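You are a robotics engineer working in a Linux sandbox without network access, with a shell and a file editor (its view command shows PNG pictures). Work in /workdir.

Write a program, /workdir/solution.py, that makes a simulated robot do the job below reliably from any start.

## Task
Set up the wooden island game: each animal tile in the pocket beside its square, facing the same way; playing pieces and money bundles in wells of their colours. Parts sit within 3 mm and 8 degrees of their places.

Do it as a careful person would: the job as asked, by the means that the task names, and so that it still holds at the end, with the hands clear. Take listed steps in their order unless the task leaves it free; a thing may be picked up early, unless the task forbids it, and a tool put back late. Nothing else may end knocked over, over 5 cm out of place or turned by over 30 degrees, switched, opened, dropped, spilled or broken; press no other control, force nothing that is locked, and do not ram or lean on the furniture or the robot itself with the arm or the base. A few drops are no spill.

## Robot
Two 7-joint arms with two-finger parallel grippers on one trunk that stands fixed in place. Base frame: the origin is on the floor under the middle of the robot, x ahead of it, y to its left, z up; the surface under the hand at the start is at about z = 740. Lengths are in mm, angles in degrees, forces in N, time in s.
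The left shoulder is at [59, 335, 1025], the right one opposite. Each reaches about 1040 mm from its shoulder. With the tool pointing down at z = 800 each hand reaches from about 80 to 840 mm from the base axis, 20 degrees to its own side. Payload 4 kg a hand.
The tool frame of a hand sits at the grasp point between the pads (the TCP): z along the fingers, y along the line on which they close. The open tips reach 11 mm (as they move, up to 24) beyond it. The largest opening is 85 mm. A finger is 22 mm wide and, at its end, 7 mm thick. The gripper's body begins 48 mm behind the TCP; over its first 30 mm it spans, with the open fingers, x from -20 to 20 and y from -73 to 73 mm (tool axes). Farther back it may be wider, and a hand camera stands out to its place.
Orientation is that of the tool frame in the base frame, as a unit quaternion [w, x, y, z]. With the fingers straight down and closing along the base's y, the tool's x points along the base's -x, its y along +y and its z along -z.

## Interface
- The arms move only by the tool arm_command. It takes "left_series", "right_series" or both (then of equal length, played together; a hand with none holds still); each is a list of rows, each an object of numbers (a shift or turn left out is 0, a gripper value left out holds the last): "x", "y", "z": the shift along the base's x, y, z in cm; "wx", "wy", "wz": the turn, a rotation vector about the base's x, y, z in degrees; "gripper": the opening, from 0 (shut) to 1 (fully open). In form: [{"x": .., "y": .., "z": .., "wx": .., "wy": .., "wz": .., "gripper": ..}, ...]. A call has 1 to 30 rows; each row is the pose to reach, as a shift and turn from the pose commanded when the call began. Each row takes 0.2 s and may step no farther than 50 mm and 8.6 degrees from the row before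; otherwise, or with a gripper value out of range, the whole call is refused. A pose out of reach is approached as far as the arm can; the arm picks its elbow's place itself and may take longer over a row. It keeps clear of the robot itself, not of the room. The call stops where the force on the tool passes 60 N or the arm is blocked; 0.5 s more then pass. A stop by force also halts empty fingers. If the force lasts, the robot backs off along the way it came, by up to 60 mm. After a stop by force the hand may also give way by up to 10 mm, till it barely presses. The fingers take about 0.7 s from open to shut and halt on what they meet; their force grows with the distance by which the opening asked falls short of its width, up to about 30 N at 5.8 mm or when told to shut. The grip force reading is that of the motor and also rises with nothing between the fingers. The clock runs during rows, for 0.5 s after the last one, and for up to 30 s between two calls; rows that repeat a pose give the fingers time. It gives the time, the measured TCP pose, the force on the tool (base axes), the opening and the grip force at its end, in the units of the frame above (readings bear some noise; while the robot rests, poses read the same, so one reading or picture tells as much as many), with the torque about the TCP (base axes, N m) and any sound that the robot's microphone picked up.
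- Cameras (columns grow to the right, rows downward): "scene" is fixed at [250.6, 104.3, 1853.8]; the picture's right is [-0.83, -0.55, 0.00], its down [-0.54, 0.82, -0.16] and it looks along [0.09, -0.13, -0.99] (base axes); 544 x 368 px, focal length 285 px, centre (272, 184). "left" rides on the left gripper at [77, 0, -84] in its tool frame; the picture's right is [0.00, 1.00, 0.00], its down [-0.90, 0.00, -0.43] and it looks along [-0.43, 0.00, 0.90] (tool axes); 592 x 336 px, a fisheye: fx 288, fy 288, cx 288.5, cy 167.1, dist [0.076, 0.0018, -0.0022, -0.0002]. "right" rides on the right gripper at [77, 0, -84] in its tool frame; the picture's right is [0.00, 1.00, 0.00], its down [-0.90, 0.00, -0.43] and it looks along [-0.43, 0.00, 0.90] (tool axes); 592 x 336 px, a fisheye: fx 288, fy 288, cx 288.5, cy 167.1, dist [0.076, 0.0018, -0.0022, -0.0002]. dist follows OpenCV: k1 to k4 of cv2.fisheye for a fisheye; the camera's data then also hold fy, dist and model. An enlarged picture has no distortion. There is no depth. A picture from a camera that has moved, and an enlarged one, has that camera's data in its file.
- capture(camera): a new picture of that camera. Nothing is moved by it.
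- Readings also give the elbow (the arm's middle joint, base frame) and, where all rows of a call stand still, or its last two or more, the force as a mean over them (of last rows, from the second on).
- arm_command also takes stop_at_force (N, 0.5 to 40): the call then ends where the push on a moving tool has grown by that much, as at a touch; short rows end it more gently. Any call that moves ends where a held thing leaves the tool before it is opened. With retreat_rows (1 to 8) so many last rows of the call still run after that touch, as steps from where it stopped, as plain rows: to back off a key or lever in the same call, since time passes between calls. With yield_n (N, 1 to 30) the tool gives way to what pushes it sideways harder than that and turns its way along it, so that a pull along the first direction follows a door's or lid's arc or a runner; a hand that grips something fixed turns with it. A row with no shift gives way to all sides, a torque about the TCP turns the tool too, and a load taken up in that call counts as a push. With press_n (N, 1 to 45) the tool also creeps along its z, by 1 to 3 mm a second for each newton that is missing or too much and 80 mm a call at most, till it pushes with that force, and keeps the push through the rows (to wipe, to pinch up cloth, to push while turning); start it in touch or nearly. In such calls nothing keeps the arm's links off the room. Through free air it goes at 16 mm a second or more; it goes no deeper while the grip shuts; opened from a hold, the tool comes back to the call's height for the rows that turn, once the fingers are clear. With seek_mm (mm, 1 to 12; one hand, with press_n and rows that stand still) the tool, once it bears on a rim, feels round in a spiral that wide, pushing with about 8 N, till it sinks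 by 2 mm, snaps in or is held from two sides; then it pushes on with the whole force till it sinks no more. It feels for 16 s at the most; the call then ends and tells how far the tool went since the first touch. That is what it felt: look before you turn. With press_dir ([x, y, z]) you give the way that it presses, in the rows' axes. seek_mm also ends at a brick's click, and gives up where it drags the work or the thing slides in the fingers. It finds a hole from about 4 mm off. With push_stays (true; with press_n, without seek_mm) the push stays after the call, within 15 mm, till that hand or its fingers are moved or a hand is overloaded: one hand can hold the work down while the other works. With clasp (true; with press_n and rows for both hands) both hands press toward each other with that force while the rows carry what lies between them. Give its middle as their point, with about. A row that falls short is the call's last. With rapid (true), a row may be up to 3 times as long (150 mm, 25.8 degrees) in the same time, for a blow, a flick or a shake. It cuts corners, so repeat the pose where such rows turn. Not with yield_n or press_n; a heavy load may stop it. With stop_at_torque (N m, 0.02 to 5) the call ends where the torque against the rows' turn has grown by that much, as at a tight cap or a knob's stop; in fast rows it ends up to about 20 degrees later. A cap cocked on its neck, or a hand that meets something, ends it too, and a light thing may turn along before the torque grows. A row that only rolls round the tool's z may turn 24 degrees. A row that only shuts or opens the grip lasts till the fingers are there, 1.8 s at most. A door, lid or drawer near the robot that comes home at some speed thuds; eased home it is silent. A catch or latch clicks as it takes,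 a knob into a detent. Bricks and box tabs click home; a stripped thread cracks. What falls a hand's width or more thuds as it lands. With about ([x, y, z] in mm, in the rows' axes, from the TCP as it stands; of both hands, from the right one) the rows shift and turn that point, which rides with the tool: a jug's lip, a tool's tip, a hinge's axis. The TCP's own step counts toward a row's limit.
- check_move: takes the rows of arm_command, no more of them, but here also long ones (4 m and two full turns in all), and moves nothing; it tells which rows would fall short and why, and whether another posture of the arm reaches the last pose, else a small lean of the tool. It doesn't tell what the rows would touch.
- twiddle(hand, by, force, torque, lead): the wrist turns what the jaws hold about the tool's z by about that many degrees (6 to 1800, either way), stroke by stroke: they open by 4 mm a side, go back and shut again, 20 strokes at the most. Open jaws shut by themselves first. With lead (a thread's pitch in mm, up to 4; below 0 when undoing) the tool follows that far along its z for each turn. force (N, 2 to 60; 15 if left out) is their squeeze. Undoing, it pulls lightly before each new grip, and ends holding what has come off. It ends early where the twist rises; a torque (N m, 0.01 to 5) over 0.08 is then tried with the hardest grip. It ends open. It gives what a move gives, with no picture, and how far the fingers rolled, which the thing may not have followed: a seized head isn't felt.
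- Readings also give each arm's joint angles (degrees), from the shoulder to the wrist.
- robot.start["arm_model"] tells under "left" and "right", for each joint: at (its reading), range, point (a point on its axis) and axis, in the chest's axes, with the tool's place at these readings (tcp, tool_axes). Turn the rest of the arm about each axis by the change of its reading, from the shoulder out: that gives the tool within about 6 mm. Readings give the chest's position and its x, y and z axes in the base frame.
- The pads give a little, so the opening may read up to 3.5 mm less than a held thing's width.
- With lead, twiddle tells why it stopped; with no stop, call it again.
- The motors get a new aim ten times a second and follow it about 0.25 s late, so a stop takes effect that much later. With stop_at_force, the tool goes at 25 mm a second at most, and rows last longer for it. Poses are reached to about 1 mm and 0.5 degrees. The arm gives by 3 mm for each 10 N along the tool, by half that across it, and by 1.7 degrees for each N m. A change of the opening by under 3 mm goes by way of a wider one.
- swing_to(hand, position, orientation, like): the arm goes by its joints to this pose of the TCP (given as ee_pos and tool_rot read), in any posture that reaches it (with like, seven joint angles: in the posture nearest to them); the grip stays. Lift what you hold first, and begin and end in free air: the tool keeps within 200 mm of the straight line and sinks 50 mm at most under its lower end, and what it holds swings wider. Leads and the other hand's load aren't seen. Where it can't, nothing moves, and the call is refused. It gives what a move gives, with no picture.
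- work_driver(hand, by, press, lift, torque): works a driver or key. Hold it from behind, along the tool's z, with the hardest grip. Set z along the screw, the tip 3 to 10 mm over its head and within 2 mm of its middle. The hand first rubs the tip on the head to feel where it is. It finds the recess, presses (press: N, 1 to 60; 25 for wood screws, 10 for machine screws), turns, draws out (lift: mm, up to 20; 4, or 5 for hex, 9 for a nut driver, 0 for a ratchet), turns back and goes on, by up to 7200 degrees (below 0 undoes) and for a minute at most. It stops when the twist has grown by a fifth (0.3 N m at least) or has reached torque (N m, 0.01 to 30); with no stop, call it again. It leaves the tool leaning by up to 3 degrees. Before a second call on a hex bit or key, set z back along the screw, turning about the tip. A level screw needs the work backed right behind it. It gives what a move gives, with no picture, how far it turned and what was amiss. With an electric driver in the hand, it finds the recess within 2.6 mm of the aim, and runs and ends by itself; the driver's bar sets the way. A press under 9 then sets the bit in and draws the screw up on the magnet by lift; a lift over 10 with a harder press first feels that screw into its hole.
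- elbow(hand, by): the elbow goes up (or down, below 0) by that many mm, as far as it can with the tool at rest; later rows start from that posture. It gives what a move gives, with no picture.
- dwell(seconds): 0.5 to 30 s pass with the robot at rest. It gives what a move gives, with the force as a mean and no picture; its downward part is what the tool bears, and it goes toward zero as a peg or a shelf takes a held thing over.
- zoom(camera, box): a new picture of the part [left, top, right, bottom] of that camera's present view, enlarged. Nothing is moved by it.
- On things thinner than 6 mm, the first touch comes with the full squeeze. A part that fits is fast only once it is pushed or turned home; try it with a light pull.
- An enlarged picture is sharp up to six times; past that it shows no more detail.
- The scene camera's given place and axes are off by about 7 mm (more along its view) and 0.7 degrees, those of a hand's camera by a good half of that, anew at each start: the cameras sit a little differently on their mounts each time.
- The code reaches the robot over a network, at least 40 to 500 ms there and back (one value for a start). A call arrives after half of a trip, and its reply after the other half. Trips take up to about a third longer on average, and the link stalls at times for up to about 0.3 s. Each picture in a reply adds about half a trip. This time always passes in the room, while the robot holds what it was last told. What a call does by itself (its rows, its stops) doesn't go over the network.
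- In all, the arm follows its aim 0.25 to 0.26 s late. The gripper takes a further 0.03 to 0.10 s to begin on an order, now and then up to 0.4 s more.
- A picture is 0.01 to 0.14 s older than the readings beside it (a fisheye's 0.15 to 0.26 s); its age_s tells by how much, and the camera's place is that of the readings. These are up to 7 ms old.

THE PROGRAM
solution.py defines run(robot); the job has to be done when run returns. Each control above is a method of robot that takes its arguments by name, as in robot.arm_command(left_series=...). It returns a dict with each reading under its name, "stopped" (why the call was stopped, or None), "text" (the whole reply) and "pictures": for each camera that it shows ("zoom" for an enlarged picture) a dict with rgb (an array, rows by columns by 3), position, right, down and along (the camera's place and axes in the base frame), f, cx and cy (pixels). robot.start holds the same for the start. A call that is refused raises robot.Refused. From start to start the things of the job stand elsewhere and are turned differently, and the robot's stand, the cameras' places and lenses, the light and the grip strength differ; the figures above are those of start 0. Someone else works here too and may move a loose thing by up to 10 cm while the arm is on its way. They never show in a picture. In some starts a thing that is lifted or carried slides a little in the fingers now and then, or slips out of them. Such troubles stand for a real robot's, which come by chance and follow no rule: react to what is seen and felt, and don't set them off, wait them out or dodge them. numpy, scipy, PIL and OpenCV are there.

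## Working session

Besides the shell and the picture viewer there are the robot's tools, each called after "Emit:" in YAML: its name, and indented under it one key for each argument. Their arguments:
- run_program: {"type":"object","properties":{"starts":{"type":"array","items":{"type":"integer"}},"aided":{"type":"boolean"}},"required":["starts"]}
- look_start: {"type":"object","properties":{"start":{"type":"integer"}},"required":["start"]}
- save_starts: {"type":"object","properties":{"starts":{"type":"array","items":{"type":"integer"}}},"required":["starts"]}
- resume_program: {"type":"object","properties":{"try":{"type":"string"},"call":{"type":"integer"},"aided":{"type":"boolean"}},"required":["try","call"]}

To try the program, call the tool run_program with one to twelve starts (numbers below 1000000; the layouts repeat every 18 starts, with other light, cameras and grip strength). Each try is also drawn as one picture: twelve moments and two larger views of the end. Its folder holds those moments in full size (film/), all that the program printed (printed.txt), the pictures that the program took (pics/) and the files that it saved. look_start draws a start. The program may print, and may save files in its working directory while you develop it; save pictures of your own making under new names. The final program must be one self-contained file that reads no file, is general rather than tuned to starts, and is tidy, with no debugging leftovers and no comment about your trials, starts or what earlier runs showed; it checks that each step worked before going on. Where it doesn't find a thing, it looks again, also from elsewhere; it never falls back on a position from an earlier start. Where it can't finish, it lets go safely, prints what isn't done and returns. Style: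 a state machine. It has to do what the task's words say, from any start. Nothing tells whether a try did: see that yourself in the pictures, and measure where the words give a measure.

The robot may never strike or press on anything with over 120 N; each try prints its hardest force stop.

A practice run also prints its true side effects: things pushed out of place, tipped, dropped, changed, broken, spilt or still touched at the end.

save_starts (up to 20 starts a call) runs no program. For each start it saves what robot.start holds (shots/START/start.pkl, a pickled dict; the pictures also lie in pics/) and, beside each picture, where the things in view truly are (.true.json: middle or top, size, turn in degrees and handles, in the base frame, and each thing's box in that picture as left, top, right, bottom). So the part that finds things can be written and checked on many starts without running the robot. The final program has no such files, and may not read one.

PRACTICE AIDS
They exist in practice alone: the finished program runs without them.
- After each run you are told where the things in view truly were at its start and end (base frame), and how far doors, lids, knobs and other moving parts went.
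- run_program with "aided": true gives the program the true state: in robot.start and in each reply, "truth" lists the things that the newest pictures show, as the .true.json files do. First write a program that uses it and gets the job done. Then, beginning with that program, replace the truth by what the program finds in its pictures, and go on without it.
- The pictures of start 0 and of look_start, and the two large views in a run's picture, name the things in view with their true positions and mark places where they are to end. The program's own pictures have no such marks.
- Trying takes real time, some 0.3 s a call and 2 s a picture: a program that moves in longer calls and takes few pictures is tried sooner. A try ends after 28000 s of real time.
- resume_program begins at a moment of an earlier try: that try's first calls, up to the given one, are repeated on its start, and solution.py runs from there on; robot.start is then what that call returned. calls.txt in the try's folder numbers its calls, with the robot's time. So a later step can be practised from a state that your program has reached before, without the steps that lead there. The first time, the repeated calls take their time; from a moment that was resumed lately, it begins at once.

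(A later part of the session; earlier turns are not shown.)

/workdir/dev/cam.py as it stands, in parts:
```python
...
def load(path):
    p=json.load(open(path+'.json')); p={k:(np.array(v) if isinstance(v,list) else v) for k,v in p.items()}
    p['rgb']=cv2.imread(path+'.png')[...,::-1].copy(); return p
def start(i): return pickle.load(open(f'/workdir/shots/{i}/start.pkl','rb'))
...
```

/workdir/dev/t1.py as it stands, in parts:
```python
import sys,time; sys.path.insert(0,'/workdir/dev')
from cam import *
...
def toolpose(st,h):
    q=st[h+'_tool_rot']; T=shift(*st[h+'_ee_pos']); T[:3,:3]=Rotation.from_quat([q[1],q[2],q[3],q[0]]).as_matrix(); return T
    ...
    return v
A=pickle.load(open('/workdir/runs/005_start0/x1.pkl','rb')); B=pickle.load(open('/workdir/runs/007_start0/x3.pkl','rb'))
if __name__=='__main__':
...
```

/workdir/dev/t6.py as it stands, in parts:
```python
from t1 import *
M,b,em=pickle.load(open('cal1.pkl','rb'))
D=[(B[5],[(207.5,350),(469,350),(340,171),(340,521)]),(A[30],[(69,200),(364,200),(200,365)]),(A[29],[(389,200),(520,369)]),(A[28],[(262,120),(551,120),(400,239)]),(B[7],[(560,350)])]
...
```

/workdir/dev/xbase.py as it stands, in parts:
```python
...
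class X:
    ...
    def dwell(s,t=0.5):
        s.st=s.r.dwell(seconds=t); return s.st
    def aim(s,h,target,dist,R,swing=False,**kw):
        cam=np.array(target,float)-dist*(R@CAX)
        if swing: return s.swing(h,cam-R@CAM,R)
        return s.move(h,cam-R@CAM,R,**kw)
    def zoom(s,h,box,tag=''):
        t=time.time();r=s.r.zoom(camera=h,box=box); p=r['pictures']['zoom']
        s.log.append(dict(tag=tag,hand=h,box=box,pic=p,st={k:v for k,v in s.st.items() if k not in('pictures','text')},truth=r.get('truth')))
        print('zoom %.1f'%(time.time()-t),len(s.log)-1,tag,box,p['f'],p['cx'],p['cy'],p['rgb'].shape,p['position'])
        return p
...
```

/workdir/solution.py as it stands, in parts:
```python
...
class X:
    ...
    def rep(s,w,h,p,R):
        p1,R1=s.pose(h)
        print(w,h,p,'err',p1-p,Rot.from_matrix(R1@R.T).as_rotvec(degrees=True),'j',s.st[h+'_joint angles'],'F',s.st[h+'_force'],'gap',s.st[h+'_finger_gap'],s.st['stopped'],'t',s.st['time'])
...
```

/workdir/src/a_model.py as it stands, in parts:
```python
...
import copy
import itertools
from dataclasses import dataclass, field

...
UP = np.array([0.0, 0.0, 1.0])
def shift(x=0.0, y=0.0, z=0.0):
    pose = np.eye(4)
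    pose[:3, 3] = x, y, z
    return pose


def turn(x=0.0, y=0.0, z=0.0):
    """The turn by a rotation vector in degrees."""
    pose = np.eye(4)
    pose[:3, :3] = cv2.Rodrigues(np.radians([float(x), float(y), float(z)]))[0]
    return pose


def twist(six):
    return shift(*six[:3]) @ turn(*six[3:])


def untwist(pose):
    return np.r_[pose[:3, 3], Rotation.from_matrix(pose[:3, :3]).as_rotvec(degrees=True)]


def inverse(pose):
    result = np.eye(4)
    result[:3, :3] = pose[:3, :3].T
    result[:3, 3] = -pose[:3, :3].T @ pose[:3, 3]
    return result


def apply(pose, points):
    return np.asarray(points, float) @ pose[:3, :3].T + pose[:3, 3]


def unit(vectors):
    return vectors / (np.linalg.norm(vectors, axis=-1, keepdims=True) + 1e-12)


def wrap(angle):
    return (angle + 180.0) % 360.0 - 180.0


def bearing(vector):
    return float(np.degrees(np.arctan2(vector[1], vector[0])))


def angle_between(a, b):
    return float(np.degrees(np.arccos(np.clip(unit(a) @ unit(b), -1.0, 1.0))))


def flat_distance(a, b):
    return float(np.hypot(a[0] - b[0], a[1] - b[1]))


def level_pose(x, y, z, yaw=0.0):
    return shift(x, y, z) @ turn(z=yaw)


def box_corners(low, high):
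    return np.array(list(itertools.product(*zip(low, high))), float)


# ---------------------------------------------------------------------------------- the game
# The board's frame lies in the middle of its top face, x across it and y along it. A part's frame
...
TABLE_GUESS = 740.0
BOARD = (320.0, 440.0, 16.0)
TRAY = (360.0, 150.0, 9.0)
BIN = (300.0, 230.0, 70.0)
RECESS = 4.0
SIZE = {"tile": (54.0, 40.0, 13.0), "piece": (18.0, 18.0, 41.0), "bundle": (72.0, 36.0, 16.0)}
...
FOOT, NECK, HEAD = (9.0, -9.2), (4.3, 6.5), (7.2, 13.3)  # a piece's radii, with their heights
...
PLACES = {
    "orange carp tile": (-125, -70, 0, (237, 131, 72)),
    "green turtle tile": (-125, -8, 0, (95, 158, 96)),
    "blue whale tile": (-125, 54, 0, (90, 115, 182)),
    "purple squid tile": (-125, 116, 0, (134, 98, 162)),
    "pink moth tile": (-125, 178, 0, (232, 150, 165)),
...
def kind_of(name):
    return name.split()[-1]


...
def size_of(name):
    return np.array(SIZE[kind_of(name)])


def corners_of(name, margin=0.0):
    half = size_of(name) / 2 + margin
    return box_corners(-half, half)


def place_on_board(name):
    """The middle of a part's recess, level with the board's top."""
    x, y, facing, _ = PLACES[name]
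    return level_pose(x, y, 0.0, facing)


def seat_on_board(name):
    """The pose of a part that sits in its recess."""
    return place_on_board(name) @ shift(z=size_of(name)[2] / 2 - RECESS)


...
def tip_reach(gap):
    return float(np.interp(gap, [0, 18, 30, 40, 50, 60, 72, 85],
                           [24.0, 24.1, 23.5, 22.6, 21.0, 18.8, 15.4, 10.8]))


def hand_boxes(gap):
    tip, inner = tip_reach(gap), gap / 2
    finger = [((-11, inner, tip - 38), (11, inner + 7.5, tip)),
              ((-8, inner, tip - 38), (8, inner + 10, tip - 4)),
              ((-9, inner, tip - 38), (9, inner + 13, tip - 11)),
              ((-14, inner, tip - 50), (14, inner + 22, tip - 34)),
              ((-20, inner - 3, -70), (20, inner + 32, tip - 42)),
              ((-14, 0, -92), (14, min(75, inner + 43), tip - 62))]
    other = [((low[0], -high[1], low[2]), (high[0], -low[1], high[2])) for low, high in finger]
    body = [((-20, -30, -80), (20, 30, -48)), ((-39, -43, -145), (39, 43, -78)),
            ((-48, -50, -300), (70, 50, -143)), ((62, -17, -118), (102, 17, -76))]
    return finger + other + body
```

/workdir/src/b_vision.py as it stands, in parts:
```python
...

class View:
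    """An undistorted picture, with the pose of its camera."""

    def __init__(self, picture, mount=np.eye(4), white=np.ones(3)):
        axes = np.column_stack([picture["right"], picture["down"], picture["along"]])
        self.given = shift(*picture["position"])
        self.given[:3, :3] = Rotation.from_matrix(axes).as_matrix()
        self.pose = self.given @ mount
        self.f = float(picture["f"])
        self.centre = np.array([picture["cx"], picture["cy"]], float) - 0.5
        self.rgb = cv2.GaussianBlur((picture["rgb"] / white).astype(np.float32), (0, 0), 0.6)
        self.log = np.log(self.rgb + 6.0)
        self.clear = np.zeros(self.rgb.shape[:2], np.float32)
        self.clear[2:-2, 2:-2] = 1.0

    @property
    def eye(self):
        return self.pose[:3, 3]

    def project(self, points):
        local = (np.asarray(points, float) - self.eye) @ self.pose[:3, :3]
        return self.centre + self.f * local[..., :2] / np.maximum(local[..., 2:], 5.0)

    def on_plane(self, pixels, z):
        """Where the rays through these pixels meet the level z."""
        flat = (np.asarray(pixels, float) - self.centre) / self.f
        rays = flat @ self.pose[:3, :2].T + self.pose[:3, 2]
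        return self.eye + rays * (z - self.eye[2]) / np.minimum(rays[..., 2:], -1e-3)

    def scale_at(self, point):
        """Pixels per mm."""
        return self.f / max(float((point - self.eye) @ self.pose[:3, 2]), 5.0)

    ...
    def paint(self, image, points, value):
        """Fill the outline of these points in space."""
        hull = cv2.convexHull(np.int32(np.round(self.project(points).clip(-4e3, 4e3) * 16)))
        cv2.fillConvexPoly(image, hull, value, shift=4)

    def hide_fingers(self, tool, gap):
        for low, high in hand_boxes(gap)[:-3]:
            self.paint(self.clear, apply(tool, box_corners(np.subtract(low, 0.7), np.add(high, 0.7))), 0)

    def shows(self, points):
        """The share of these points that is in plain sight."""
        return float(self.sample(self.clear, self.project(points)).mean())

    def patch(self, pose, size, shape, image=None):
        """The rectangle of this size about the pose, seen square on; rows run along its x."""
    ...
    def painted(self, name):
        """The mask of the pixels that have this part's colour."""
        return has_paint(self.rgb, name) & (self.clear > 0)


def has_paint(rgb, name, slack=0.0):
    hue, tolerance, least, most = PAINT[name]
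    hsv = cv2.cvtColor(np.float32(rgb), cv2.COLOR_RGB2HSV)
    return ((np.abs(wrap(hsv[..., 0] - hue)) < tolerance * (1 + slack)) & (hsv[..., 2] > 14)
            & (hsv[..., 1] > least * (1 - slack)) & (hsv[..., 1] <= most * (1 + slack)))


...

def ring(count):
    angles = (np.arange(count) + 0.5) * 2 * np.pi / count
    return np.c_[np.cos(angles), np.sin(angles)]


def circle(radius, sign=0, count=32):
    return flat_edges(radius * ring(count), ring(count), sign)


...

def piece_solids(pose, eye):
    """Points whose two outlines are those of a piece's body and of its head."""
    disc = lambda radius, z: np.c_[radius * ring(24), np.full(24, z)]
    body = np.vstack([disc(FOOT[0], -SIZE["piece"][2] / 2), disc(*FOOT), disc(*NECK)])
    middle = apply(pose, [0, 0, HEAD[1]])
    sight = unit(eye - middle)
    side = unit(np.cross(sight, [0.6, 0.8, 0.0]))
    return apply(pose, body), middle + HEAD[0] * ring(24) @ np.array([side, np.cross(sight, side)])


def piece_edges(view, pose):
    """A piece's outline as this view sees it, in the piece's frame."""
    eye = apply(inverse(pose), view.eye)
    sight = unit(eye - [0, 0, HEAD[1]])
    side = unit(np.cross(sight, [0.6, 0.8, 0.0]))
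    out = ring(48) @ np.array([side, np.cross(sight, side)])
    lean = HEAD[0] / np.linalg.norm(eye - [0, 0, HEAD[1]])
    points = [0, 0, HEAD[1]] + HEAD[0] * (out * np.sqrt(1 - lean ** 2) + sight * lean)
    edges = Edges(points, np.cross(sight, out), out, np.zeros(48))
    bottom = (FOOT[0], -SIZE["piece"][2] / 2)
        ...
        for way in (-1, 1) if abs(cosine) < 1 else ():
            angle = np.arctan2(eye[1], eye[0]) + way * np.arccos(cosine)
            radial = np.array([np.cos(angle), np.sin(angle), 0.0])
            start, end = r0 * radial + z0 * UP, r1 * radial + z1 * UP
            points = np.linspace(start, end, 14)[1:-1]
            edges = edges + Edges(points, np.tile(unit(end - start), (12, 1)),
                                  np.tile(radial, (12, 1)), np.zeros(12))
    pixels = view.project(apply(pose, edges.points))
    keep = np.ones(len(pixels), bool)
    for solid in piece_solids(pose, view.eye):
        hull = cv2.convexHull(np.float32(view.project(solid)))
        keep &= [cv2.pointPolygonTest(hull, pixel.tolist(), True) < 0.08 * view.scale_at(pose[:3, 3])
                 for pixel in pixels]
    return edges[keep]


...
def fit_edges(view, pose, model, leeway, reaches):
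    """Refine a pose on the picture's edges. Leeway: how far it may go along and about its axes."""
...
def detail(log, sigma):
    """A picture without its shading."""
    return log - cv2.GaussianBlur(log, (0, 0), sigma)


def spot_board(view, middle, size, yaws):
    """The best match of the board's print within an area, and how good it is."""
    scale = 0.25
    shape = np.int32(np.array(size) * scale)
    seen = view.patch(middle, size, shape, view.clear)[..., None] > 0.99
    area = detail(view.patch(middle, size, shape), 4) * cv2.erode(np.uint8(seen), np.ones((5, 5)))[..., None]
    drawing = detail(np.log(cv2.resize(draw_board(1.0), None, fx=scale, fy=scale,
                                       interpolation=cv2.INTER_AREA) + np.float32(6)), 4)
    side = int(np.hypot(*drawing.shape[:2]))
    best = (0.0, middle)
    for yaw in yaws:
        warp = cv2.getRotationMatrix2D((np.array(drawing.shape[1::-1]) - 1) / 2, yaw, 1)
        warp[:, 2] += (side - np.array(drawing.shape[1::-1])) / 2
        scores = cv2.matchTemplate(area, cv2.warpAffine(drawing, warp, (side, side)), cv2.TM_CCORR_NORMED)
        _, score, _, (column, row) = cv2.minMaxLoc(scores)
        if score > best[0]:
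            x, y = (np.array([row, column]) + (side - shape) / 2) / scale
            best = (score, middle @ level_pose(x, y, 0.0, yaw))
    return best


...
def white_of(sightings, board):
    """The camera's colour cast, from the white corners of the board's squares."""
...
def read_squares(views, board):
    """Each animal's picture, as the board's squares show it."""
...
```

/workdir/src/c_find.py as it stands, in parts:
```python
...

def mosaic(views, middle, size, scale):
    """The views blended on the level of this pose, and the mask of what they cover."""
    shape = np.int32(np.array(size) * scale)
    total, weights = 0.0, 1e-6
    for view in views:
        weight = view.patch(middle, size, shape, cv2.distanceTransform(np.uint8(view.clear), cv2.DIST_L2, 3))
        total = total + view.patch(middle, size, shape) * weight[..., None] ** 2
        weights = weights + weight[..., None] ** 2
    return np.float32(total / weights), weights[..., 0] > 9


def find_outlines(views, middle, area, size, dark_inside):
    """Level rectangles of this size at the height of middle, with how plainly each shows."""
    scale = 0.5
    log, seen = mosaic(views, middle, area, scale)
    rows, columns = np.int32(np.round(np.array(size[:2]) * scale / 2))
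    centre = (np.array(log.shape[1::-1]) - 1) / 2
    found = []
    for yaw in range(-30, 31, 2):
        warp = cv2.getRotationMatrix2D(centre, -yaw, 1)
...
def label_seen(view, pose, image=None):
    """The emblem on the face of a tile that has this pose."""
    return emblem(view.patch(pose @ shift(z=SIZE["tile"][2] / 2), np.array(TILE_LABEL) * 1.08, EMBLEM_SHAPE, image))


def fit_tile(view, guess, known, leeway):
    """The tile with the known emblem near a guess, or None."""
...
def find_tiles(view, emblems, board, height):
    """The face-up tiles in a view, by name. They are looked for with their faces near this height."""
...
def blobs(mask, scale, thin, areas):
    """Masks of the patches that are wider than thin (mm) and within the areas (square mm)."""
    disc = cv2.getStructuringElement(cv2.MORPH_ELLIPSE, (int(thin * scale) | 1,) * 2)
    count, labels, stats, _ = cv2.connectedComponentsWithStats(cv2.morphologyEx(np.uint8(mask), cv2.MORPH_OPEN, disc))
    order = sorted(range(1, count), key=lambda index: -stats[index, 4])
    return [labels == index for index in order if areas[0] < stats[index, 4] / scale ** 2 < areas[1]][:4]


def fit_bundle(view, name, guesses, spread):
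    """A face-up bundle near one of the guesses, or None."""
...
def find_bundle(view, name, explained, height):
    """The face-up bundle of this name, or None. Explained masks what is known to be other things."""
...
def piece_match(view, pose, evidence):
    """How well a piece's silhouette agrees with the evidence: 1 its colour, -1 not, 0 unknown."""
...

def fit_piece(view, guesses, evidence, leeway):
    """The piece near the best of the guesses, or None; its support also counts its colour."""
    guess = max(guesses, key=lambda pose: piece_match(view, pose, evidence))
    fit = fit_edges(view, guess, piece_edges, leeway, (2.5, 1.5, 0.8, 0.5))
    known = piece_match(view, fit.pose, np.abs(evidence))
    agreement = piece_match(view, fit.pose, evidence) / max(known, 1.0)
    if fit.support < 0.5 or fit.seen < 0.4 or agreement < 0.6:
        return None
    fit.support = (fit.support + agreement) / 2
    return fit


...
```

```bash
cd /workdir; sed -i 's/^BIN = .*/BIN = (302.0, 226.0, 48.0)/; s/^TRAY = .*/TRAY = (364.0, 150.0, 9.0)/' src/a_model.py
cat > src/d_arm.py <<'E'
# ---------------------------------------------------------------------------------- the arms

SHOULDER, UPPER_ARM, FOREARM, HAND = (59.0, 335.0, 0.0), 420.8, 314.4, 309.5
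CAMERA_AT, CAMERA_PITCH = (77.0, 0.0, -84.0), 25.5
FULL_GAP = 85.0


def hand_pose(heading, pitch=0.0):
    """Fingers down, the camera on the side of the heading; pitch leans the fingers toward that side."""
    return turn(z=heading) @ turn(y=-pitch) @ turn(x=180)


def heading_of(pose):
    return bearing(pose[:3, 1]) + 90.0


def raised(pose, by):
    return shift(z=by) @ pose


def between(start, end, share, spin=None):
    """The pose on the straight way; spin is the turn about the vertical, else the shortest is taken."""
    spin = wrap(heading_of(end) - heading_of(start)) if spin is None else spin
    rest = untwist(inverse(start) @ turn(z=-spin) @ end)[3:]
    pose = turn(z=share * spin) @ start @ turn(*share * rest)
    pose[:3, 3] = start[:3, 3] + share * (end[:3, 3] - start[:3, 3])
    return pose


def steps(start, end, length=45.0, spin=None):
    """The straight way as poses that are near enough to each other for rows."""
    turning = sum(np.linalg.norm(untwist(inverse(between(start, end, share, spin))
                                         @ between(start, end, share + 0.25, spin))[3:]) for share in (0, 0.25, 0.5, 0.75))
    count = int(max(np.linalg.norm(end[:3, 3] - start[:3, 3]) / length, turning / 8.0)) + 1
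    return [between(start, end, (index + 1) / count, spin) for index in range(count)]


class Arm:
    """One arm with its gripper and camera."""

    def __init__(self, robot, side):
        self.robot, self.side = robot, side
        self.mirror = np.array([1.0, 1.0 if side == "right" else -1.0, 1.0])
        self.shoulder = robot.start["chest position"] + SHOULDER * self.mirror * [1, -1, 1]
        self.lens = robot.start["pictures"][side]
        self.mount, self.white = np.eye(4), np.ones(3)
        self.read(robot.start)
        self.aim = self.pose

    def read(self, reply):
        value = lambda name: np.array(reply[f"{self.side}_{name}"], float)
        self.pose = shift(*value("ee_pos"))
        self.pose[:3, :3] = Rotation.from_quat(np.roll(value("tool_rot"), -1)).as_matrix()
        self.gap, self.force, self.joints = float(value("finger_gap")), value("force"), value("joint angles")
        self.stopped, self.text = reply["stopped"], reply["text"]

    def posture(self, pose):
        """Elbow-up joint angles for a pose and how awkward they are; out of reach, that is infinite."""
        axes = self.mirror[:, None] * pose[:3, :3] * self.mirror
        wrist = self.mirror * (pose[:3, 3] - HAND * pose[:3, 2] - self.shoulder)
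        span = np.linalg.norm(wrist)
        if not 262 < span < 724:
            return None, np.inf
        ahead = wrist / span
        side = unit(np.array([-ahead[1], ahead[0], 0.0]))
        swivel = np.radians(np.arange(-36.0, 37.0, 12.0))[:, None]
        lean = np.arccos((UPPER_ARM ** 2 + span ** 2 - FOREARM ** 2) / (2 * UPPER_ARM * span))
        out = np.cos(swivel) * np.cross(ahead, side) - np.sin(swivel) * side
        upper = np.cos(lean) * ahead + np.sin(lean) * out
        fore = (wrist - UPPER_ARM * upper) / FOREARM
        hinge = np.cos(swivel) * side + np.sin(swivel) * np.cross(ahead, side)
        dot = lambda a, b: np.sum(a * b, -1)
        angle = lambda a, b, axis: np.degrees(np.arctan2(dot(np.cross(a, b), axis), dot(a, b)))
        first, last = unit(np.cross(UP, upper)), unit(np.cross(fore, axes[:, 2]))
        first, last = (axis * np.where(dot(axis, hinge) < 0, -1, 1)[:, None] for axis in (first, last))
        joints = np.column_stack([angle([0, 1, 0], first, UP), angle(UP, upper, first), angle(hinge, first, upper),
                                  angle(upper, fore, hinge), angle(last, hinge, fore), angle(fore, axes[:, 2], last),
                                  angle(-axes[:, 1], last, axes[:, 2])])
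        over = lambda values, easy: np.maximum(values - easy, 0.0)
        strain = (np.abs(np.degrees(swivel[:, 0]) - 12) / 60 + over(np.abs(joints[:, 6]), 110) / 20
                  + over(np.abs(joints[:, 5]), 100) / 6 + over(-np.abs(joints[:, 5]), -20) / 8
                  + over(np.abs(joints[:, 4]), 50) / 20 + over(span, 690) / 15 + over(-span, -300) / 20)
        strain[(np.abs(joints) > [120, 120, 100, 143, 100, 112, 160]).any(1)] = np.inf
        return joints[np.argmin(strain)], float(strain.min())

    def spin(self, start, end):
        """The turn about the vertical from pose to pose that keeps the wrist within its range."""
        short = wrap(heading_of(end) - heading_of(start))
        for spin in (short, short - 360 * np.sign(short)):
            rolls = [self.posture(between(start, end, share, spin))[0] for share in np.linspace(0, 1, 7)]
            if all(joints is not None for joints in rolls) and np.abs(np.diff([joints[6] for joints in rolls])).max() < 150:
                return spin
        return None

    def rows(self, poses, gap=None):
        rows = []
        for pose in poses:
            values = np.r_[(pose[:3, 3] - self.aim[:3, 3]) / 10, untwist(pose @ inverse(self.aim))[3:]]
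            rows.append(dict(zip(("x", "y", "z", "wx", "wy", "wz"), values.round(4).tolist())))
            if gap is not None:
                rows[-1]["gripper"] = float(np.clip(gap / FULL_GAP, 0, 1))
        return {f"{self.side}_series": rows}

    def follow(self, poses, gap=None, **options):
        """Go through the poses; tells whether that was done without a stop."""
        for first in range(0, len(poses), 30):
            chunk = poses[first:first + 30]
            self.read(self.robot.arm_command(**self.rows(chunk, gap), **options))
            self.aim = self.pose
            if self.stopped:
                return False
        return True

    def move(self, pose, gap=None, length=45.0, rest=0, **options):
        return self.follow(steps(self.aim, pose, length) + [pose] * rest, gap, **options)

    def swing(self, pose):
        """Go to a pose by the joints, through free air; tells whether it got there."""
        joints, strain = self.posture(pose)
        if strain == np.inf:
            return False
        try:
            self.read(self.robot.swing_to(hand=self.side, position=pose[:3, 3].tolist(), like=joints.tolist(),
                                          orientation=np.roll(Rotation.from_matrix(pose[:3, :3]).as_quat(), 1).tolist()))
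        except self.robot.Refused:
            return False
        self.aim = self.pose
        return np.abs(untwist(inverse(pose) @ self.pose)).max() < 5

    def look(self, point=None, radius=0.0):
        """A picture of what lies within radius of a point, or of the whole table below."""
        self.read(self.robot.dwell(seconds=0.5))
        box = np.array([120.0, 0.0, 456.0, 220.0])
        if point is not None:
            x, y, z = apply(inverse(self.pose @ shift(*CAMERA_AT) @ turn(y=-CAMERA_PITCH)), point)
            middle = [self.lens["cx"], self.lens["cy"]] + self.lens["f"] * np.arctan2([y, -x], z)
            half = np.clip(self.lens["f"] * np.arctan2(radius, np.hypot(x, z)), 50, 168)
            middle = np.clip(middle, half, np.array(self.lens["rgb"].shape[1::-1]) - half)
            box = np.r_[middle - half, middle + half]
        picture = self.robot.zoom(camera=self.side, box=np.int32(box.round()).tolist())["pictures"]["zoom"]
        view = View(picture, self.mount, self.white)
        view.hide_fingers(self.pose, self.gap)
        return view


E
cat > dev/t7.py <<'E'
from t1 import *
exec(open('/workdir/src/d_arm.py').read())
class R: start=start(3)
for l in B[4:22]+A[:10]:
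    a=Arm(R,l['hand']); P=toolpose(l['st'],l['hand']); t=time.time(); j,s=a.posture(P); print(l['hand'],j,round(s,2),np.array(l['st'][l['hand']+'_joint angles']),'%.1fms'%(1e3*(time.time()-t)))
print(heading_of(hand_pose(30,40)))
E
cd dev; python3 t7.py
```

```text
right [ 42.84  -8.97  59.19 112.79   4.89  60.43  14.94] 0.0 [-46.1  -3.5 -18.1 112.1  -7.6  60.8  31.1] 1.6ms
right [-34.85  21.45 -28.16  88.97   7.5   46.92   6.9 ] 0.0 [-29.8  21.1 -19.7  88.3   2.2  46.8  11.9] 1.4ms
right [-41.36   8.28 -87.26 107.96  18.47  64.04 -52.29] 0.0 [ 10.8   1.3 -25.8 107.8   8.5  61.5 -40. ] 1.1ms
right [  6.66  24.24 -25.25  84.25  27.18  53.18 -40.48] 0.0 [ 10.7  23.6 -18.   84.4  22.8  51.6 -36.8] 0.9ms
left [ 42.36  -9.    58.85 112.85   4.85  60.31  14.86] 0.0 [-51.3  -3.6 -22.8 112.1  -8.1  60.8  31.7] 1.2ms
left [-34.95  21.42 -28.19  89.07   7.27  46.62   6.62] 0.0 [-28.9  21.  -18.3  88.5   1.1  46.4  12.3] 0.8ms
left [-41.11   8.27 -87.28 107.93  18.75  64.23 -52.64] 0.0 [  8.3   1.5 -28.7 107.7   8.9  61.6 -40.4] 1.2ms
left [  6.72  24.19 -25.31  84.45  27.61  53.13 -40.85] 0.0 [  9.2  23.9 -20.5  84.3  24.6  52.1 -38. ] 1.5ms
left [-18.14  20.07 -33.54 137.93  24.69  27.28  24.02] 0.9 [-10.1  18.9 -21.4 137.6  16.1  25.4  35.2] 1.4ms
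left [-14.73  25.05 -27.52 126.76  21.53  32.54  31.08] 0.0 [-10.8  24.6 -20.7 126.5  16.5  31.3  37.6] 1.4ms
left [ -9.97  32.62 -21.8  109.83  18.    40.83  37.55] 0.0 [ -9.6  32.8 -20.  109.6  16.7  40.3  39.7] 1.5ms
left [-29.56  35.61 -20.3  105.88  17.86  41.55  59.28] 0.0 [-30.3  36.2 -20.2 105.2  17.9  41.5  60.2] 1.4ms
left [-40.81  21.41 -31.66 134.84  23.48  28.74  50.2 ] 0.05 [-33.3  20.6 -20.3 134.2  15.5  27.2  60.5] 1.6ms
left [-22.78  42.32 -17.56  89.13   2.38  51.51  97.86] 0.0 [-25.2  43.4 -20.6  88.6   5.3  51.7  96.2] 1.5ms
left [-19.18  35.02 -20.54 105.47  20.89  32.95 -13.53] 0.0 [-18.8  35.3 -18.8 105.   19.   32.5 -11. ] 1.4ms
left [  2.13  56.9  -14.06 120.13 -16.69 -58.76  14.26] 0.0 [ -2.7  58.5 -19.7 119.9 -17.1 -60.4  19.6] 1.4ms
left [ -8.23  34.9  -20.63 106.77  29.52  27.93 -32.4 ] 0.0 [ -6.9  34.9 -17.6 106.5  26.   27.  -28.6] 1.4ms
left [ -3.81  41.27 -18.36 140.93 -20.79 -49.1   15.32] 1.73 [ -6.3  42.2 -20.  140.7 -20.4 -49.6  16.9] 1.4ms
right [ 27.19  38.53 -18.02  72.94   1.17  70.58  92.87] 0.0 [ 24.6  39.2 -21.9  73.3   3.9  70.3  91.4] 1.4ms
right [  8.98  29.51 -22.84  95.98 -16.05  45.57  72.4 ] 0.0 [  9.5  29.5 -21.   96.1 -17.4  45.7  74.2] 1.4ms
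right [ 22.49  21.96 -29.71 109.67  36.94  31.39 -46.53] 0.0 [ 29.6  20.7 -19.1 109.9  28.9  28.6 -38.9] 1.7ms
right [  46.5    35.82  -19.4    83.86   39.71   68.68 -109.8 ] 0.0 [  46.4   35.7  -18.8   84.4   39.5   67.9 -109.5] 1.2ms
right [  65.77   47.06   48.36   68.4   -24.43   81.79 -112.14] 0.91 [  32.8   41.1  -19.6   68.9   19.7   80.  -143.4] 0.8ms
right [ 29.68  43.85 -16.32  62.77  11.72  75.27 -44.82] 0.0 [ 18.4  49.  -42.6  62.7  31.5  79.2 -56.4] 0.8ms
right [  2.02  26.28 -25.56 106.55 -15.45  31.01  -9.24] 0.0 [-19.3  38.6 -60.5 105.7  29.3  33.4 -48.1] 1.2ms
right [ 55.18  62.69  -0.    29.93  22.16 102.47 -55.36] 2.0 [ 49.1  63.3 -25.   32.   42.5 104.8 -62. ] 1.2ms
right [ 82.64  19.55  34.33 139.12  46.91  11.79 -96.52] 2.66 [  43.1   17.2  -13.4  139.4   72.3   25.8 -122.5] 1.4ms
right [  65.96   24.13    0.    124.68   51.21   30.62 -110.67] 0.29 [  51.3   25.2  -18.5  125.    60.4   36.9 -119.1] 1.4ms
29.999999999999993
```

```bash
cd /workdir; python3 - <<'E'
s=open('src/d_arm.py').read()
s=s.replace('np.arange(-36.0, 37.0, 12.0)','np.arange(-24.0, 37.0, 6.0)')
s=s.replace("strain = (np.abs(np.degrees(swivel[:, 0]) - 12) / 60 + over","strain = (over(np.abs(joints[:, 2] + 20), 2) / 70 + over")
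open('src/d_arm.py','w').write(s)
E
cat > dev/x4.py <<'E'
np.set_printoptions(precision=2,suppress=True,linewidth=160)
def run(robot):
    l=Arm(robot,'left'); print(l.swing(shift(330,480,1020)@hand_pose(30)))
    a=Arm(robot,'right'); P=shift(463,-50,900)@hand_pose(20); print(a.swing(P),untwist(a.pose@inverse(P)))
    def raw(rows,**k):
        r=robot.arm_command(right_series=[dict(x=d[0]/10,y=d[1]/10,z=d[2]/10) for d in rows],**k); a.read(r); return r
    p0=a.pose[:3,3].copy()
    for i in range(14):
        r=raw([(0.3,0,0)]*2); print('acc x',i,a.pose[:3,3]-p0)
    print(r['text'])
    a.swing(P); p0=P[:3,3].copy()
    rng=np.random.default_rng(0); cum=np.zeros(3); last=a.pose[:3,3]-p0
    for i in range(16):
        d=np.r_[rng.normal(size=2)*20,rng.normal()*8]-cum*0.5; d*=min(1,48/np.linalg.norm(d)); cum+=d
        raw([d]*3); now=a.pose[:3,3]-p0; print('rand',d,'err cum',now-cum,'err rel',now-last-d); last=now
    for kind in ('slow','guard','swing','fast'):
      for i in range(5):
        Q=shift(400+40*i,-100+30*i,880)@hand_pose(20*i-30)
        a.swing(Q); e0=a.pose[:3,3]-Q[:3,3]
        if kind=='slow': raw([(0,0,-k) for k in range(1,9)]+[(0,0,-8)]*2)
        if kind=='guard': raw([(0,0,-k) for k in range(1,9)]+[(0,0,-8)]*2,stop_at_force=3)
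        if kind=='fast': raw([(0,0,-8)]*4)
        if kind=='swing': t=robot.dwell(seconds=.5)['time']; a.swing(raised(Q,-8)); print(a.text[:60],robot.dwell(seconds=.5)['time']-t)
        print(kind,e0,a.pose[:3,3]-Q[:3,3]+[0,0,8],untwist(a.pose@inverse(Q))[3:])
E
cat src/a_model.py src/b_vision.py src/c_find.py src/d_arm.py dev/x4.py > solution.py
```

```text
(no output)
```

Emit:
run_program:
  starts: [0]
  aided: true

```text
start 0: the program ran to its end; ended at 146 s after 83 calls; force stops 0; side effects: none; picture: runs/008_start0/film.png
truly, at the start (base frame, mm): pink moth tile middle [483.0, 451.0, 746.0], turned -25.0 degrees; purple squid tile middle [475.0, -253.0, 755.0], turned -88.0 degrees; blue whale tile middle [315.0, 293.0, 755.0], turned -92.0 degrees; green turtle tile middle [395.0, -253.0, 755.0], turned -87.0 degrees; orange carp tile middle [382.0, 296.0, 755.0], turned -90.0 degrees; grey heron tile middle [315.0, -253.0, 755.0], turned -89.0 degrees; yellow fish tile middle [516.0, -328.0, 755.0], turned -178.0 degrees; teal starfish tile middle [326.0, 406.0, 755.0], turned 24.0 degrees; red beetle tile middle [459.0, -422.0, 746.0], turned -69.0 degrees; beige crab tile middle [475.0, 293.0, 755.0], turned -93.0 degrees; brown snail tile middle [404.0, 436.0, 746.0], turned 81.0 degrees; black hen tile middle [348.0, -428.0, 746.0], turned 23.0 degrees; red playing piece middle [703.0, -104.0, 760.0], turned 54.0 degrees; yellow playing piece middle [750.0, 255.0, 760.0], turned 97.0 degrees; green playing piece middle [725.0, -16.0, 760.0], turned -7.0 degrees; blue playing piece middle [592.0, 289.0, 769.0], turned 7.0 degrees
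truly, at the end (base frame, mm): pink moth tile middle [483.0, 451.0, 746.0], turned -25.0 degrees; purple squid tile middle [475.0, -253.0, 755.0], turned -88.0 degrees; blue whale tile middle [315.0, 293.0, 755.0], turned -92.0 degrees; green turtle tile middle [395.0, -253.0, 755.0], turned -87.0 degrees; orange carp tile middle [382.0, 296.0, 755.0], turned -90.0 degrees; grey heron tile middle [315.0, -253.0, 755.0], turned -89.0 degrees; yellow fish tile middle [516.0, -328.0, 755.0], turned -178.0 degrees; teal starfish tile middle [326.0, 406.0, 755.0], turned 24.0 degrees; red beetle tile middle [459.0, -422.0, 746.0], turned -69.0 degrees; beige crab tile middle [475.0, 293.0, 755.0], turned -93.0 degrees; brown snail tile middle [404.0, 436.0, 746.0], turned 81.0 degrees; black hen tile middle [348.0, -428.0, 746.0], turned 23.0 degrees; red playing piece middle [703.0, -104.0, 760.0], turned 54.0 degrees; yellow playing piece middle [750.0, 255.0, 760.0], turned 97.0 degrees; green playing piece middle [725.0, -16.0, 760.0], turned -7.0 degrees; blue playing piece middle [592.0, 289.0, 769.0], turned 7.0 degrees
.41] err cum [ 3.22 -0.42  1.43] err rel [-0.21  1.27  0.41]
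rand [11.46 -7.2   2.73] err cum [ 2.85 -0.63  1.29] err rel [-0.36 -0.2  -0.13]
rand [28.61 28.14  2.87] err cum [ 1.84 -0.26  0.33] err rel [-1.01  0.36 -0.97]
rand [ 33.4  -20.09   5.27] err cum [0.44 0.42 0.35] err rel [-1.4   0.69  0.03]
rand [ 7.44  5.14 -6.12] err cum [-0.1  -1.12  0.97] err rel [-0.54 -1.54  0.62]
rand [-32.78  -8.46   4.65] err cum [-1.61 -0.16 -0.07] err rel [-1.52  0.96 -1.05]
rand [-18.15   0.74  -0.71] err cum [-0.46  0.41  0.44] err rel [1.15 0.56 0.51]
rand [21.93  8.85  3.76] err cum [-0.2  -0.44 -0.72] err rel [ 0.27 -0.85 -1.16]
rand [-12.93  -2.46   5.31] err cum [-0.27  1.22 -0.13] err rel [-0.07  1.66  0.59]
rand [ 36.48 -23.82   8.49] err cum [0.94 2.04 1.07] err rel [1.22 0.82 1.21]
rand [15.29 28.9  -5.75] err cum [0.45 2.04 1.22] err rel [-0.49  0.    0.15]
rand [-25.55  27.98  10.69] err cum [0.71 1.16 1.13] err rel [ 0.25 -0.88 -0.09]
slow [-0.3 -0.2  0.3] [0.1 0.3 1.1] [ 0.05 -0.25 -0.13]
slow [-0.4 -0.2 -0.1] [-0.3 -0.1 -0.1] [-0.1   0.12 -0.21]
slow [-0.2  0.2 -0.3] [-0.2 -0.3  0.7] [-0.02  0.23 -0.02]
slow [-0.1 -0.4 -0.3] [0.4 0.3 0.4] [-0.06  0.22 -0.2 ]
slow [ 0.1  0.  -0.3] [-1.1  0.6  1. ] [-0.05  0.1   0.05]
guard [-0.3  0.1 -0.1] [ 0.1 -0.5 -0.5] [ 0.  -0.   0.2]
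guard [-0.1 -0.2  0.2] [ 0.5 -0.1 -1.4] [ 0.01  0.11 -0.33]
guard [0.1 0.3 0. ] [ 0.1  0.  -0.3] [-0.01  0.11  0.1 ]
guard [-0.3  0.6 -0.3] [ 0.2 -0.8  0.7] [-0.09  0.33 -0.2 ]
guard [-0.2  0.  -0.3] [0.2 0.  0.4] [-0.1   0.21  0.05]
time: 106.6
left_ee_pos: [330.1, 479.8, 1020.0]
left_tool_ro 1.9000000000000057
swing [-0.4  0.   0.2] [0.2 0.2 0.3] [ 0.08 -0.14  0.2 ]
time: 111.4
left_ee_pos: [330.1, 479.8, 1020.0]
left_tool_ro 1.9000000000000057
swing [-0.6  0.1 -0.1] [-0.3  0.1  0. ] [ 0.01  0.11 -0.1 ]
time: 116.2
left_ee_pos: [330.1, 479.8, 1020.0]
left_tool_ro 1.8999999999999915
swing [-0.2 -0.1 -0.1] [-0.1 -0.1 -0.2] [-0.02  0.23  0.21]
time: 121.0
left_ee_pos: [330.1, 479.8, 1020.0]
left_tool_ro 1.8999999999999915
swing [ 0.  -0.1 -0.2] [ 0.2  0.3 -0.2] [-0.06  0.22  0.13]
time: 125.7
left_ee_pos: [330.1, 479.8, 1020.0]
left_tool_ro 2.0
swing [ 0.5  0.2 -0.4] [-0.4 -0.3 -0.7] [0.   0.   0.05]
fast [0.  0.  0.1] [-0.4 -0.3  0.1] [ 0.22 -0.06  0.2 ]
fast [0.2 0.4 0. ] [ 0.   0.5 -0.4] [ 0.02  0.23 -0.1 ]
fast [ 0.3  0.2 -0.1] [-0.1 -1.3  0.6] [ 0.1   0.12 -0.02]
fast [-0.4 -0.1  0.1] [-0.6 -0.7 -0.1] [-0.14  0.08 -0.09]
fast [ 0.1  0.2 -0.3] [-0.4 -0.7 -0.7] [-0.26  0.01  0.05]
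```

```bash
cd /workdir; head -45 runs/008_start0/printed.txt
```

```text
True
True [-1.29 -1.56  0.94 -0.13  0.09 -0.08]
acc x 0 [-0.1  0.  -0.1]
acc x 1 [-0.1  0.  -0.2]
acc x 2 [0.4 0.  0.4]
acc x 3 [ 0.5 -0.1  0.5]
acc x 4 [ 0.5 -0.1  0.5]
acc x 5 [ 0.4 -0.1 -0.8]
acc x 6 [ 1.2  0.6 -1.6]
acc x 7 [ 1.2  0.6 -1.5]
acc x 8 [ 1.7 -0.5 -1.7]
acc x 9 [ 2.6  0.3 -1.5]
acc x 10 [ 2.6  0.2 -1.5]
acc x 11 [ 2.6  0.1 -0.4]
acc x 12 [ 2.6  0.  -0.5]
acc x 13 [ 3.1 -0.7 -0.8]
time: 31.7
left_ee_pos: [330.4, 480.1, 1020.5]
left_tool_rot: [0.0, 0.966, 0.259, -0.001]
left_force: [-1.4, 0.0, -0.6]
left_moment: [0.0, 0.0, 0.04]
left_finger_gap: 85.3
left_finger_force: 0.1
left_joint angles: [-26.4, 2.3, 3.0, 109.2, -0.1, 68.6, -0.6]
left_elbow: [71.8, 342.9, 1445.2]
right_ee_pos: [466.2, -50.8, 899.5]
right_tool_rot: [0.0, 0.985, 0.173, -0.001]
right_force: [-0.4, -0.6, -0.8]
right_moment: [0.02, -0.03, 0.02]
right_finger_gap: 85.4
right_finger_force: 0.1
right_joint angles: [23.1, 34.4, -17.9, 89.2, 11.8, 58.4, -24.3]
right_elbow: [280.2, -243.1, 1370.8]
right joints allow a turn about the tool's z of: [210.0, -240.0]
chest position: [-0.0, -0.1, 1024.7]
chest axes: [[1.0, 0.0, 0.0], [0.0, 1.0, 0.0], [0.0, 0.0, 1.0]]
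rand [ 2.51 -2.64  5.12] err cum [ 0.39  0.14 -0.22] err rel [-0.01  0.34  0.38]
rand [ 0.84 -9.39  0.33] err cum [-0.06  0.73 -1.05] err rel [-0.44  0.59 -0.83]
rand [24.4  24.96 -8.36] err cum [ 0.74 -0.22 -0.1 ] err rel [ 0.8  -0.96  0.96]
rand [-39.19 -18.93   1.78] err cum [ 3.43 -1.7   1.02] err rel [ 2.69 -1.47  1.12]
rand [-40.79  -1.37  -9.41] err cum [ 3.22 -0.42  1.43] err rel [-0.21  1.27  0.41]
rand [11.46 -7.2   2.73] err cum [ 2.85 -0.63  1.29] err rel [-0.36 -0.2  -0.13]
rand [28.61 28.14  2.87] err cum [ 1.84 -0.26  0.33] err rel [-1.01  0.36 -0.97]
rand [ 33.4  -20.09   5.27] err cum [0.44 0.42 0.35] err rel [-1.4   0.69  0.03]
rand [ 7.44  5.14 -6.12] err cum [-0.1  -1.12  0.97] err rel [-0.54 -1.54  0.62]
```

```bash
cd /workdir; python3 - <<'E'
s=open('src/b_vision.py').read()
a=s.index('class View:'); b=s.index('    @property\n    def eye')
s=s[:a]+'''class View:
    """An undistorted picture of a hand's camera, with the poses of the camera and the tool."""

    def __init__(self, picture, tool, gap, mount, white):
        axes = np.column_stack([picture["right"], picture["down"], picture["along"]])
        self.given = shift(*picture["position"])
        self.given[:3, :3] = Rotation.from_matrix(axes).as_matrix()
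        self.raw, self.tool, self.gap = picture["rgb"], tool, gap
        self.f = float(picture["f"])
        self.centre = np.array([picture["cx"], picture["cy"]], float) - 0.5
        self.correct(mount, white)

    def correct(self, mount, white):
        """Allow for the camera's place on its mount and for its colour cast, and mask the fingers."""
        self.pose = self.given @ mount
        self.rgb = cv2.GaussianBlur(np.float32(self.raw / white), (0, 0), 0.6)
        self.log = np.log(self.rgb + 6.0)
        self.clear = np.zeros(self.rgb.shape[:2], np.float32)
        self.clear[2:-2, 2:-2] = 1.0
        for low, high in finger_boxes(self.gap):
            self.paint(self.clear, apply(self.tool, box_corners(np.subtract(low, 0.7), np.add(high, 0.7))), 0)

'''+s[b:]
a=s.index('    def hide_fingers'); b=s.index('    def shows')
s=s[:a]+'''    def without(self, solids):
        """This view with the outlines of some solids masked."""
        rest = copy.copy(self)
        rest.clear = self.clear.copy()
        for points in solids:
            self.paint(rest.clear, points, 0)
        return rest

'''+s[b:]
s=s.replace('''def piece_edges(view, pose):
    """A piece's outline as this view sees it, in the piece's frame."""''','''def piece_edges(view, pose, floor=0.0):
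    """A piece's outline above the floor as this view sees it, in the piece's frame."""''')
s=s.replace('''    keep = np.ones(len(pixels), bool)
    for solid''','''    keep = apply(pose, edges.points)[:, 2] > floor
    for solid''')
open('src/b_vision.py','w').write(s)

s=open('src/a_model.py').read()
a=s.index('def hand_boxes')
s=s[:a]+'''def finger_boxes(gap):
    tip, inner = tip_reach(gap), gap / 2
    finger = [((-11, inner, tip - 38), (11, inner + 7.5, tip)),
              ((-8, inner, tip - 38), (8, inner + 10, tip - 4)),
              ((-9, inner, tip - 38), (9, inner + 13, tip - 11)),
              ((-14, inner, tip - 50), (14, inner + 22, tip - 34)),
              ((-20, inner - 3, -70), (20, inner + 32, tip - 42)),
              ((-14, 0, -92), (14, min(75, inner + 43), tip - 62))]
    other = [((low[0], -high[1], low[2]), (high[0], -low[1], high[2])) for low, high in finger]
    return finger + other + [((-20, -30, -80), (20, 30, -48))]


WRIST_BOXES = [((-39, -43, -145), (39, 43, -78)), ((-48, -50, -360), (70, 50, -143)),
               ((62, -17, -118), (102, 17, -76))]


def box_surface(low, high, step):
    axes = [np.linspace(a, b, int((b - a) / step) + 2) for a, b in zip(low, high)]
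    points = np.array(list(itertools.product(*axes)))
    return points[(np.isclose(points, low) | np.isclose(points, high)).any(1)]


@functools.lru_cache(maxsize=None)
def hand_points(gap):
    return np.vstack([box_surface(*box, 8.0) for box in finger_boxes(gap)]
                     + [box_surface(*box, 22.0) for box in WRIST_BOXES])


'''
s=s.replace('import itertools','import functools\nimport itertools')
s=s.replace('''def place_on_board(name):''','''def solids_of(name, pose, margin=0.0):
    """Sets of points whose hulls together hold a part."""
    if kind_of(name) != "piece":
        return [apply(pose, corners_of(name, margin))]
    disc = lambda radius, z: np.c_[(radius + margin) * ring(16), np.full(16, z)]
    head = [disc(HEAD[0] * np.cos(angle), HEAD[1] + (HEAD[0] + margin) * np.sin(angle))
            for angle in np.radians([-60, -30, 0, 30, 60, 90])]
    body = [disc(FOOT[0], -SIZE["piece"][2] / 2), disc(*FOOT), disc(*NECK)]
    return [apply(pose, np.vstack(body)), apply(pose, np.vstack(head))]


def place_on_board(name):''')
s=s.replace('''# ---------------------------------------------------------------------------------- the game''','''def ring(count):
    angles = (np.arange(count) + 0.5) * 2 * np.pi / count
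    return np.c_[np.cos(angles), np.sin(angles)]


# ---------------------------------------------------------------------------------- the game''')
open('src/a_model.py','w').write(s)
s=open('src/b_vision.py').read()
a=s.index('def ring(count)'); b=s.index('def circle(')
s=s[:a]+s[b:]
a=s.index('def piece_solids'); b=s.index('def piece_edges')
s=s[:a]+'''def piece_solids(pose, eye):
    """Points whose two outlines are those of a piece's body and of its head."""
    disc = lambda radius, z: np.c_[radius * ring(24), np.full(24, z)]
    body = np.vstack([disc(FOOT[0], -SIZE["piece"][2] / 2), disc(*FOOT), disc(*NECK)])
    middle = apply(pose, [0, 0, HEAD[1]])
    sight = unit(eye - middle)
    side = unit(np.cross(sight, [0.6, 0.8, 0.0]))
    return apply(pose, body), middle + HEAD[0] * ring(24) @ np.array([side, np.cross(sight, side)])


'''+s[b:]
open('src/b_vision.py','w').write(s)

s=open('src/c_find.py').read()
a=s.index('def fit_piece')
s=s[:a]+'''def fit_piece(view, name, guesses, explained, leeway, floor=0.0):
    """The piece near the best of the guesses, or None; its support also counts its colour."""
    doubtful = has_paint(view.rgb, name, 0.3)
    evidence = np.float32(np.where(view.painted(name), 1.0 - 0.8 * explained, view.clear * (0.7 * doubtful - 1)))
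    guess = max(guesses, key=lambda pose: piece_match(view, pose, evidence))
    fit = fit_edges(view, guess, functools.partial(piece_edges, floor=floor), leeway, (2.5, 1.5, 0.8, 0.5))
    agreement = piece_match(view, fit.pose, evidence) / max(piece_match(view, fit.pose, np.abs(evidence)), 1.0)
    if fit.support < 0.45 or fit.seen < 0.3 or agreement < 0.55:
        return None
    fit.support = (fit.support + agreement) / 2
    return fit


def find_piece(view, name, explained, floors, height):
    """The piece of this name, standing or lying, or None. Floors gives the levels near a point."""
    scale = view.scale_at(view.on_plane(np.array(view.clear.shape[::-1]) / 2, height))
    disc = cv2.getStructuringElement(cv2.MORPH_ELLIPSE, (int(3 * scale) | 1,) * 2)
    mask = cv2.morphologyEx(np.uint8(view.painted(name) & ~explained), cv2.MORPH_CLOSE, disc)
    best, best_score = None, 0.55
    for blob in blobs(mask, scale, 5, (90, 1300)):
        pixel = np.argwhere(blob).mean(0)[::-1]
        for floor in floors(view.on_plane(pixel, height), 16):
            standing = [shift(*view.on_plane(pixel, floor + 20.5)) @ shift(x, y)
                        for x in range(-6, 7, 3) for y in range(-6, 7, 3)]
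            lying = [level_pose(*view.on_plane(pixel, floor + 8.5), yaw) @ turn(y=90) @ shift(z=2)
                     for yaw in range(0, 360, 10)]
            for guesses, leeway, reach in ((standing, (9, 9, 0.05, 0.05, 0.05, 0), 3), (lying, (0.5, 9, 9, 15, 2, 0), 14)):
                fit = fit_piece(view, name, guesses, explained, leeway)
                if fit and floor in floors(fit.pose[:3, 3], reach):
                    score = fit.support * min(1.0, piece_match(view, fit.pose, np.float32(blob)) / blob.sum()) ** 2
                    if score > best_score:
                        best, best_score = fit, score
    return best


'''
open('src/c_find.py','w').write(s)

s=open('src/d_arm.py').read()
s=s.replace('''            self.aim = self.pose
            if self.stopped:
                return False
        return True
''','''            arrived = not self.stopped and np.abs(untwist(inverse(chunk[-1]) @ self.pose)).max() < 8
            self.aim = chunk[-1] if arrived else self.pose
            if not arrived:
                return False
        return True

    def can_follow(self, poses):
        return "fall short" not in self.robot.check_move(**self.rows(poses[::-1][::len(poses) // 30 + 1][::-1]))["text"]

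    def allowing(self, pose):
        """The aim for a pose near by, allowing for how far the tool now stands off its aim."""
        return shift(*(self.aim[:3, 3] - self.pose[:3, 3])) @ pose

    def set_gap(self, gap):
        self.follow([self.aim], gap)
''')
s=s.replace('''        view = View(picture, self.mount, self.white)
        view.hide_fingers(self.pose, self.gap)
        return view
''','''        return View(picture, self.pose, self.gap, self.mount, self.white)
''')
s=s.replace('''    def swing(self, pose):
        """Go to a pose by the joints, through free air; tells whether it got there."""
        joints, strain = self.posture(pose)
        if strain == np.inf:
            return False
''','''    def swing(self, pose, keep_posture=False):
        """Go to a pose by the joints, through free air; tells whether it got there."""
        joints, strain = (self.joints, 0.0) if keep_posture else self.posture(pose)
        if strain == np.inf:
            return False
''')
s=s.replace('''        self.aim = self.pose
        return np.abs(untwist(inverse(pose) @ self.pose)).max() < 5
''','''        arrived = not self.stopped and np.abs(untwist(inverse(pose) @ self.pose)).max() < 5
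        self.aim = pose if arrived else self.pose
        return arrived

    def above(self, pose, z):
        """The pose raised to at least z, and drawn in as far as the arm's reach needs."""
        pose = raised(pose, max(0.0, z - pose[2, 3]))
        wrist = pose[:3, 3] - HAND * pose[:3, 2] - self.shoulder
        excess = np.hypot(*wrist[:2]) - np.sqrt(max(712 ** 2 - wrist[2] ** 2, 0.0))
        return shift(*-max(excess, 0.0) * unit(wrist[:2])) @ pose

    def viewpoints(self, point, distance, headings, pitches):
        """The reachable poses that aim the camera at a point, in the order of the choices given."""
        poses = [shift(*point) @ hand_pose(heading, pitch) @ turn(y=-CAMERA_PITCH) @ shift(z=-distance)
                 @ turn(y=CAMERA_PITCH) @ inverse(shift(*CAMERA_AT)) for pitch in pitches for heading in headings]
        costs = [self.posture(pose)[1] + 0.25 * rank for rank, pose in enumerate(poses)]
        return [poses[index] for index in np.argsort(costs) if costs[index] < np.inf]
''')
open('src/d_arm.py','w').write(s)
E
cat > src/e_plan.py <<'E'
# ---------------------------------------------------------------------------------- the table

class Relief:
    """A height map of the table top, in cells of 1 mm."""
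    ORIGIN, SHAPE = np.array([-200, -900]), (1400, 1800)

    def __init__(self, heights):
        self.heights = heights

    def cells(self, points):
        cells = np.int32(np.round(np.asarray(points)[..., :2] - self.ORIGIN))
        return np.clip(cells, 0, np.array(self.SHAPE) - 1)

    def add(self, points, top=None):
        """Enter the outline of these points, as high as the highest of them or as top."""
        cells = self.cells(points)
        low, high = cells.min(0), cells.max(0) + 1
        mask = cv2.fillConvexPoly(np.zeros(high - low, np.uint8), cv2.convexHull((cells - low)[:, ::-1]), 1) > 0
        window = self.heights[low[0]:high[0], low[1]:high[1]]
        window[mask] = np.maximum(window[mask], points[:, 2].max()) if top is None else top

    def under(self, points):
        cells = self.cells(points)
        return self.heights[cells[..., 0], cells[..., 1]]

    def widened(self, by):
        return Relief(cv2.dilate(self.heights, cv2.getStructuringElement(cv2.MORPH_ELLIPSE, (2 * by + 1,) * 2)))

    def clearance(self, pose, points):
        points = apply(pose, points)
        return float((points[:, 2] - self.under(points)).min())


def slab(pose, size, margin=0.0):
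    """The corners of a box that has this pose at the middle of its top."""
    half = np.array(size[:2]) / 2 + margin
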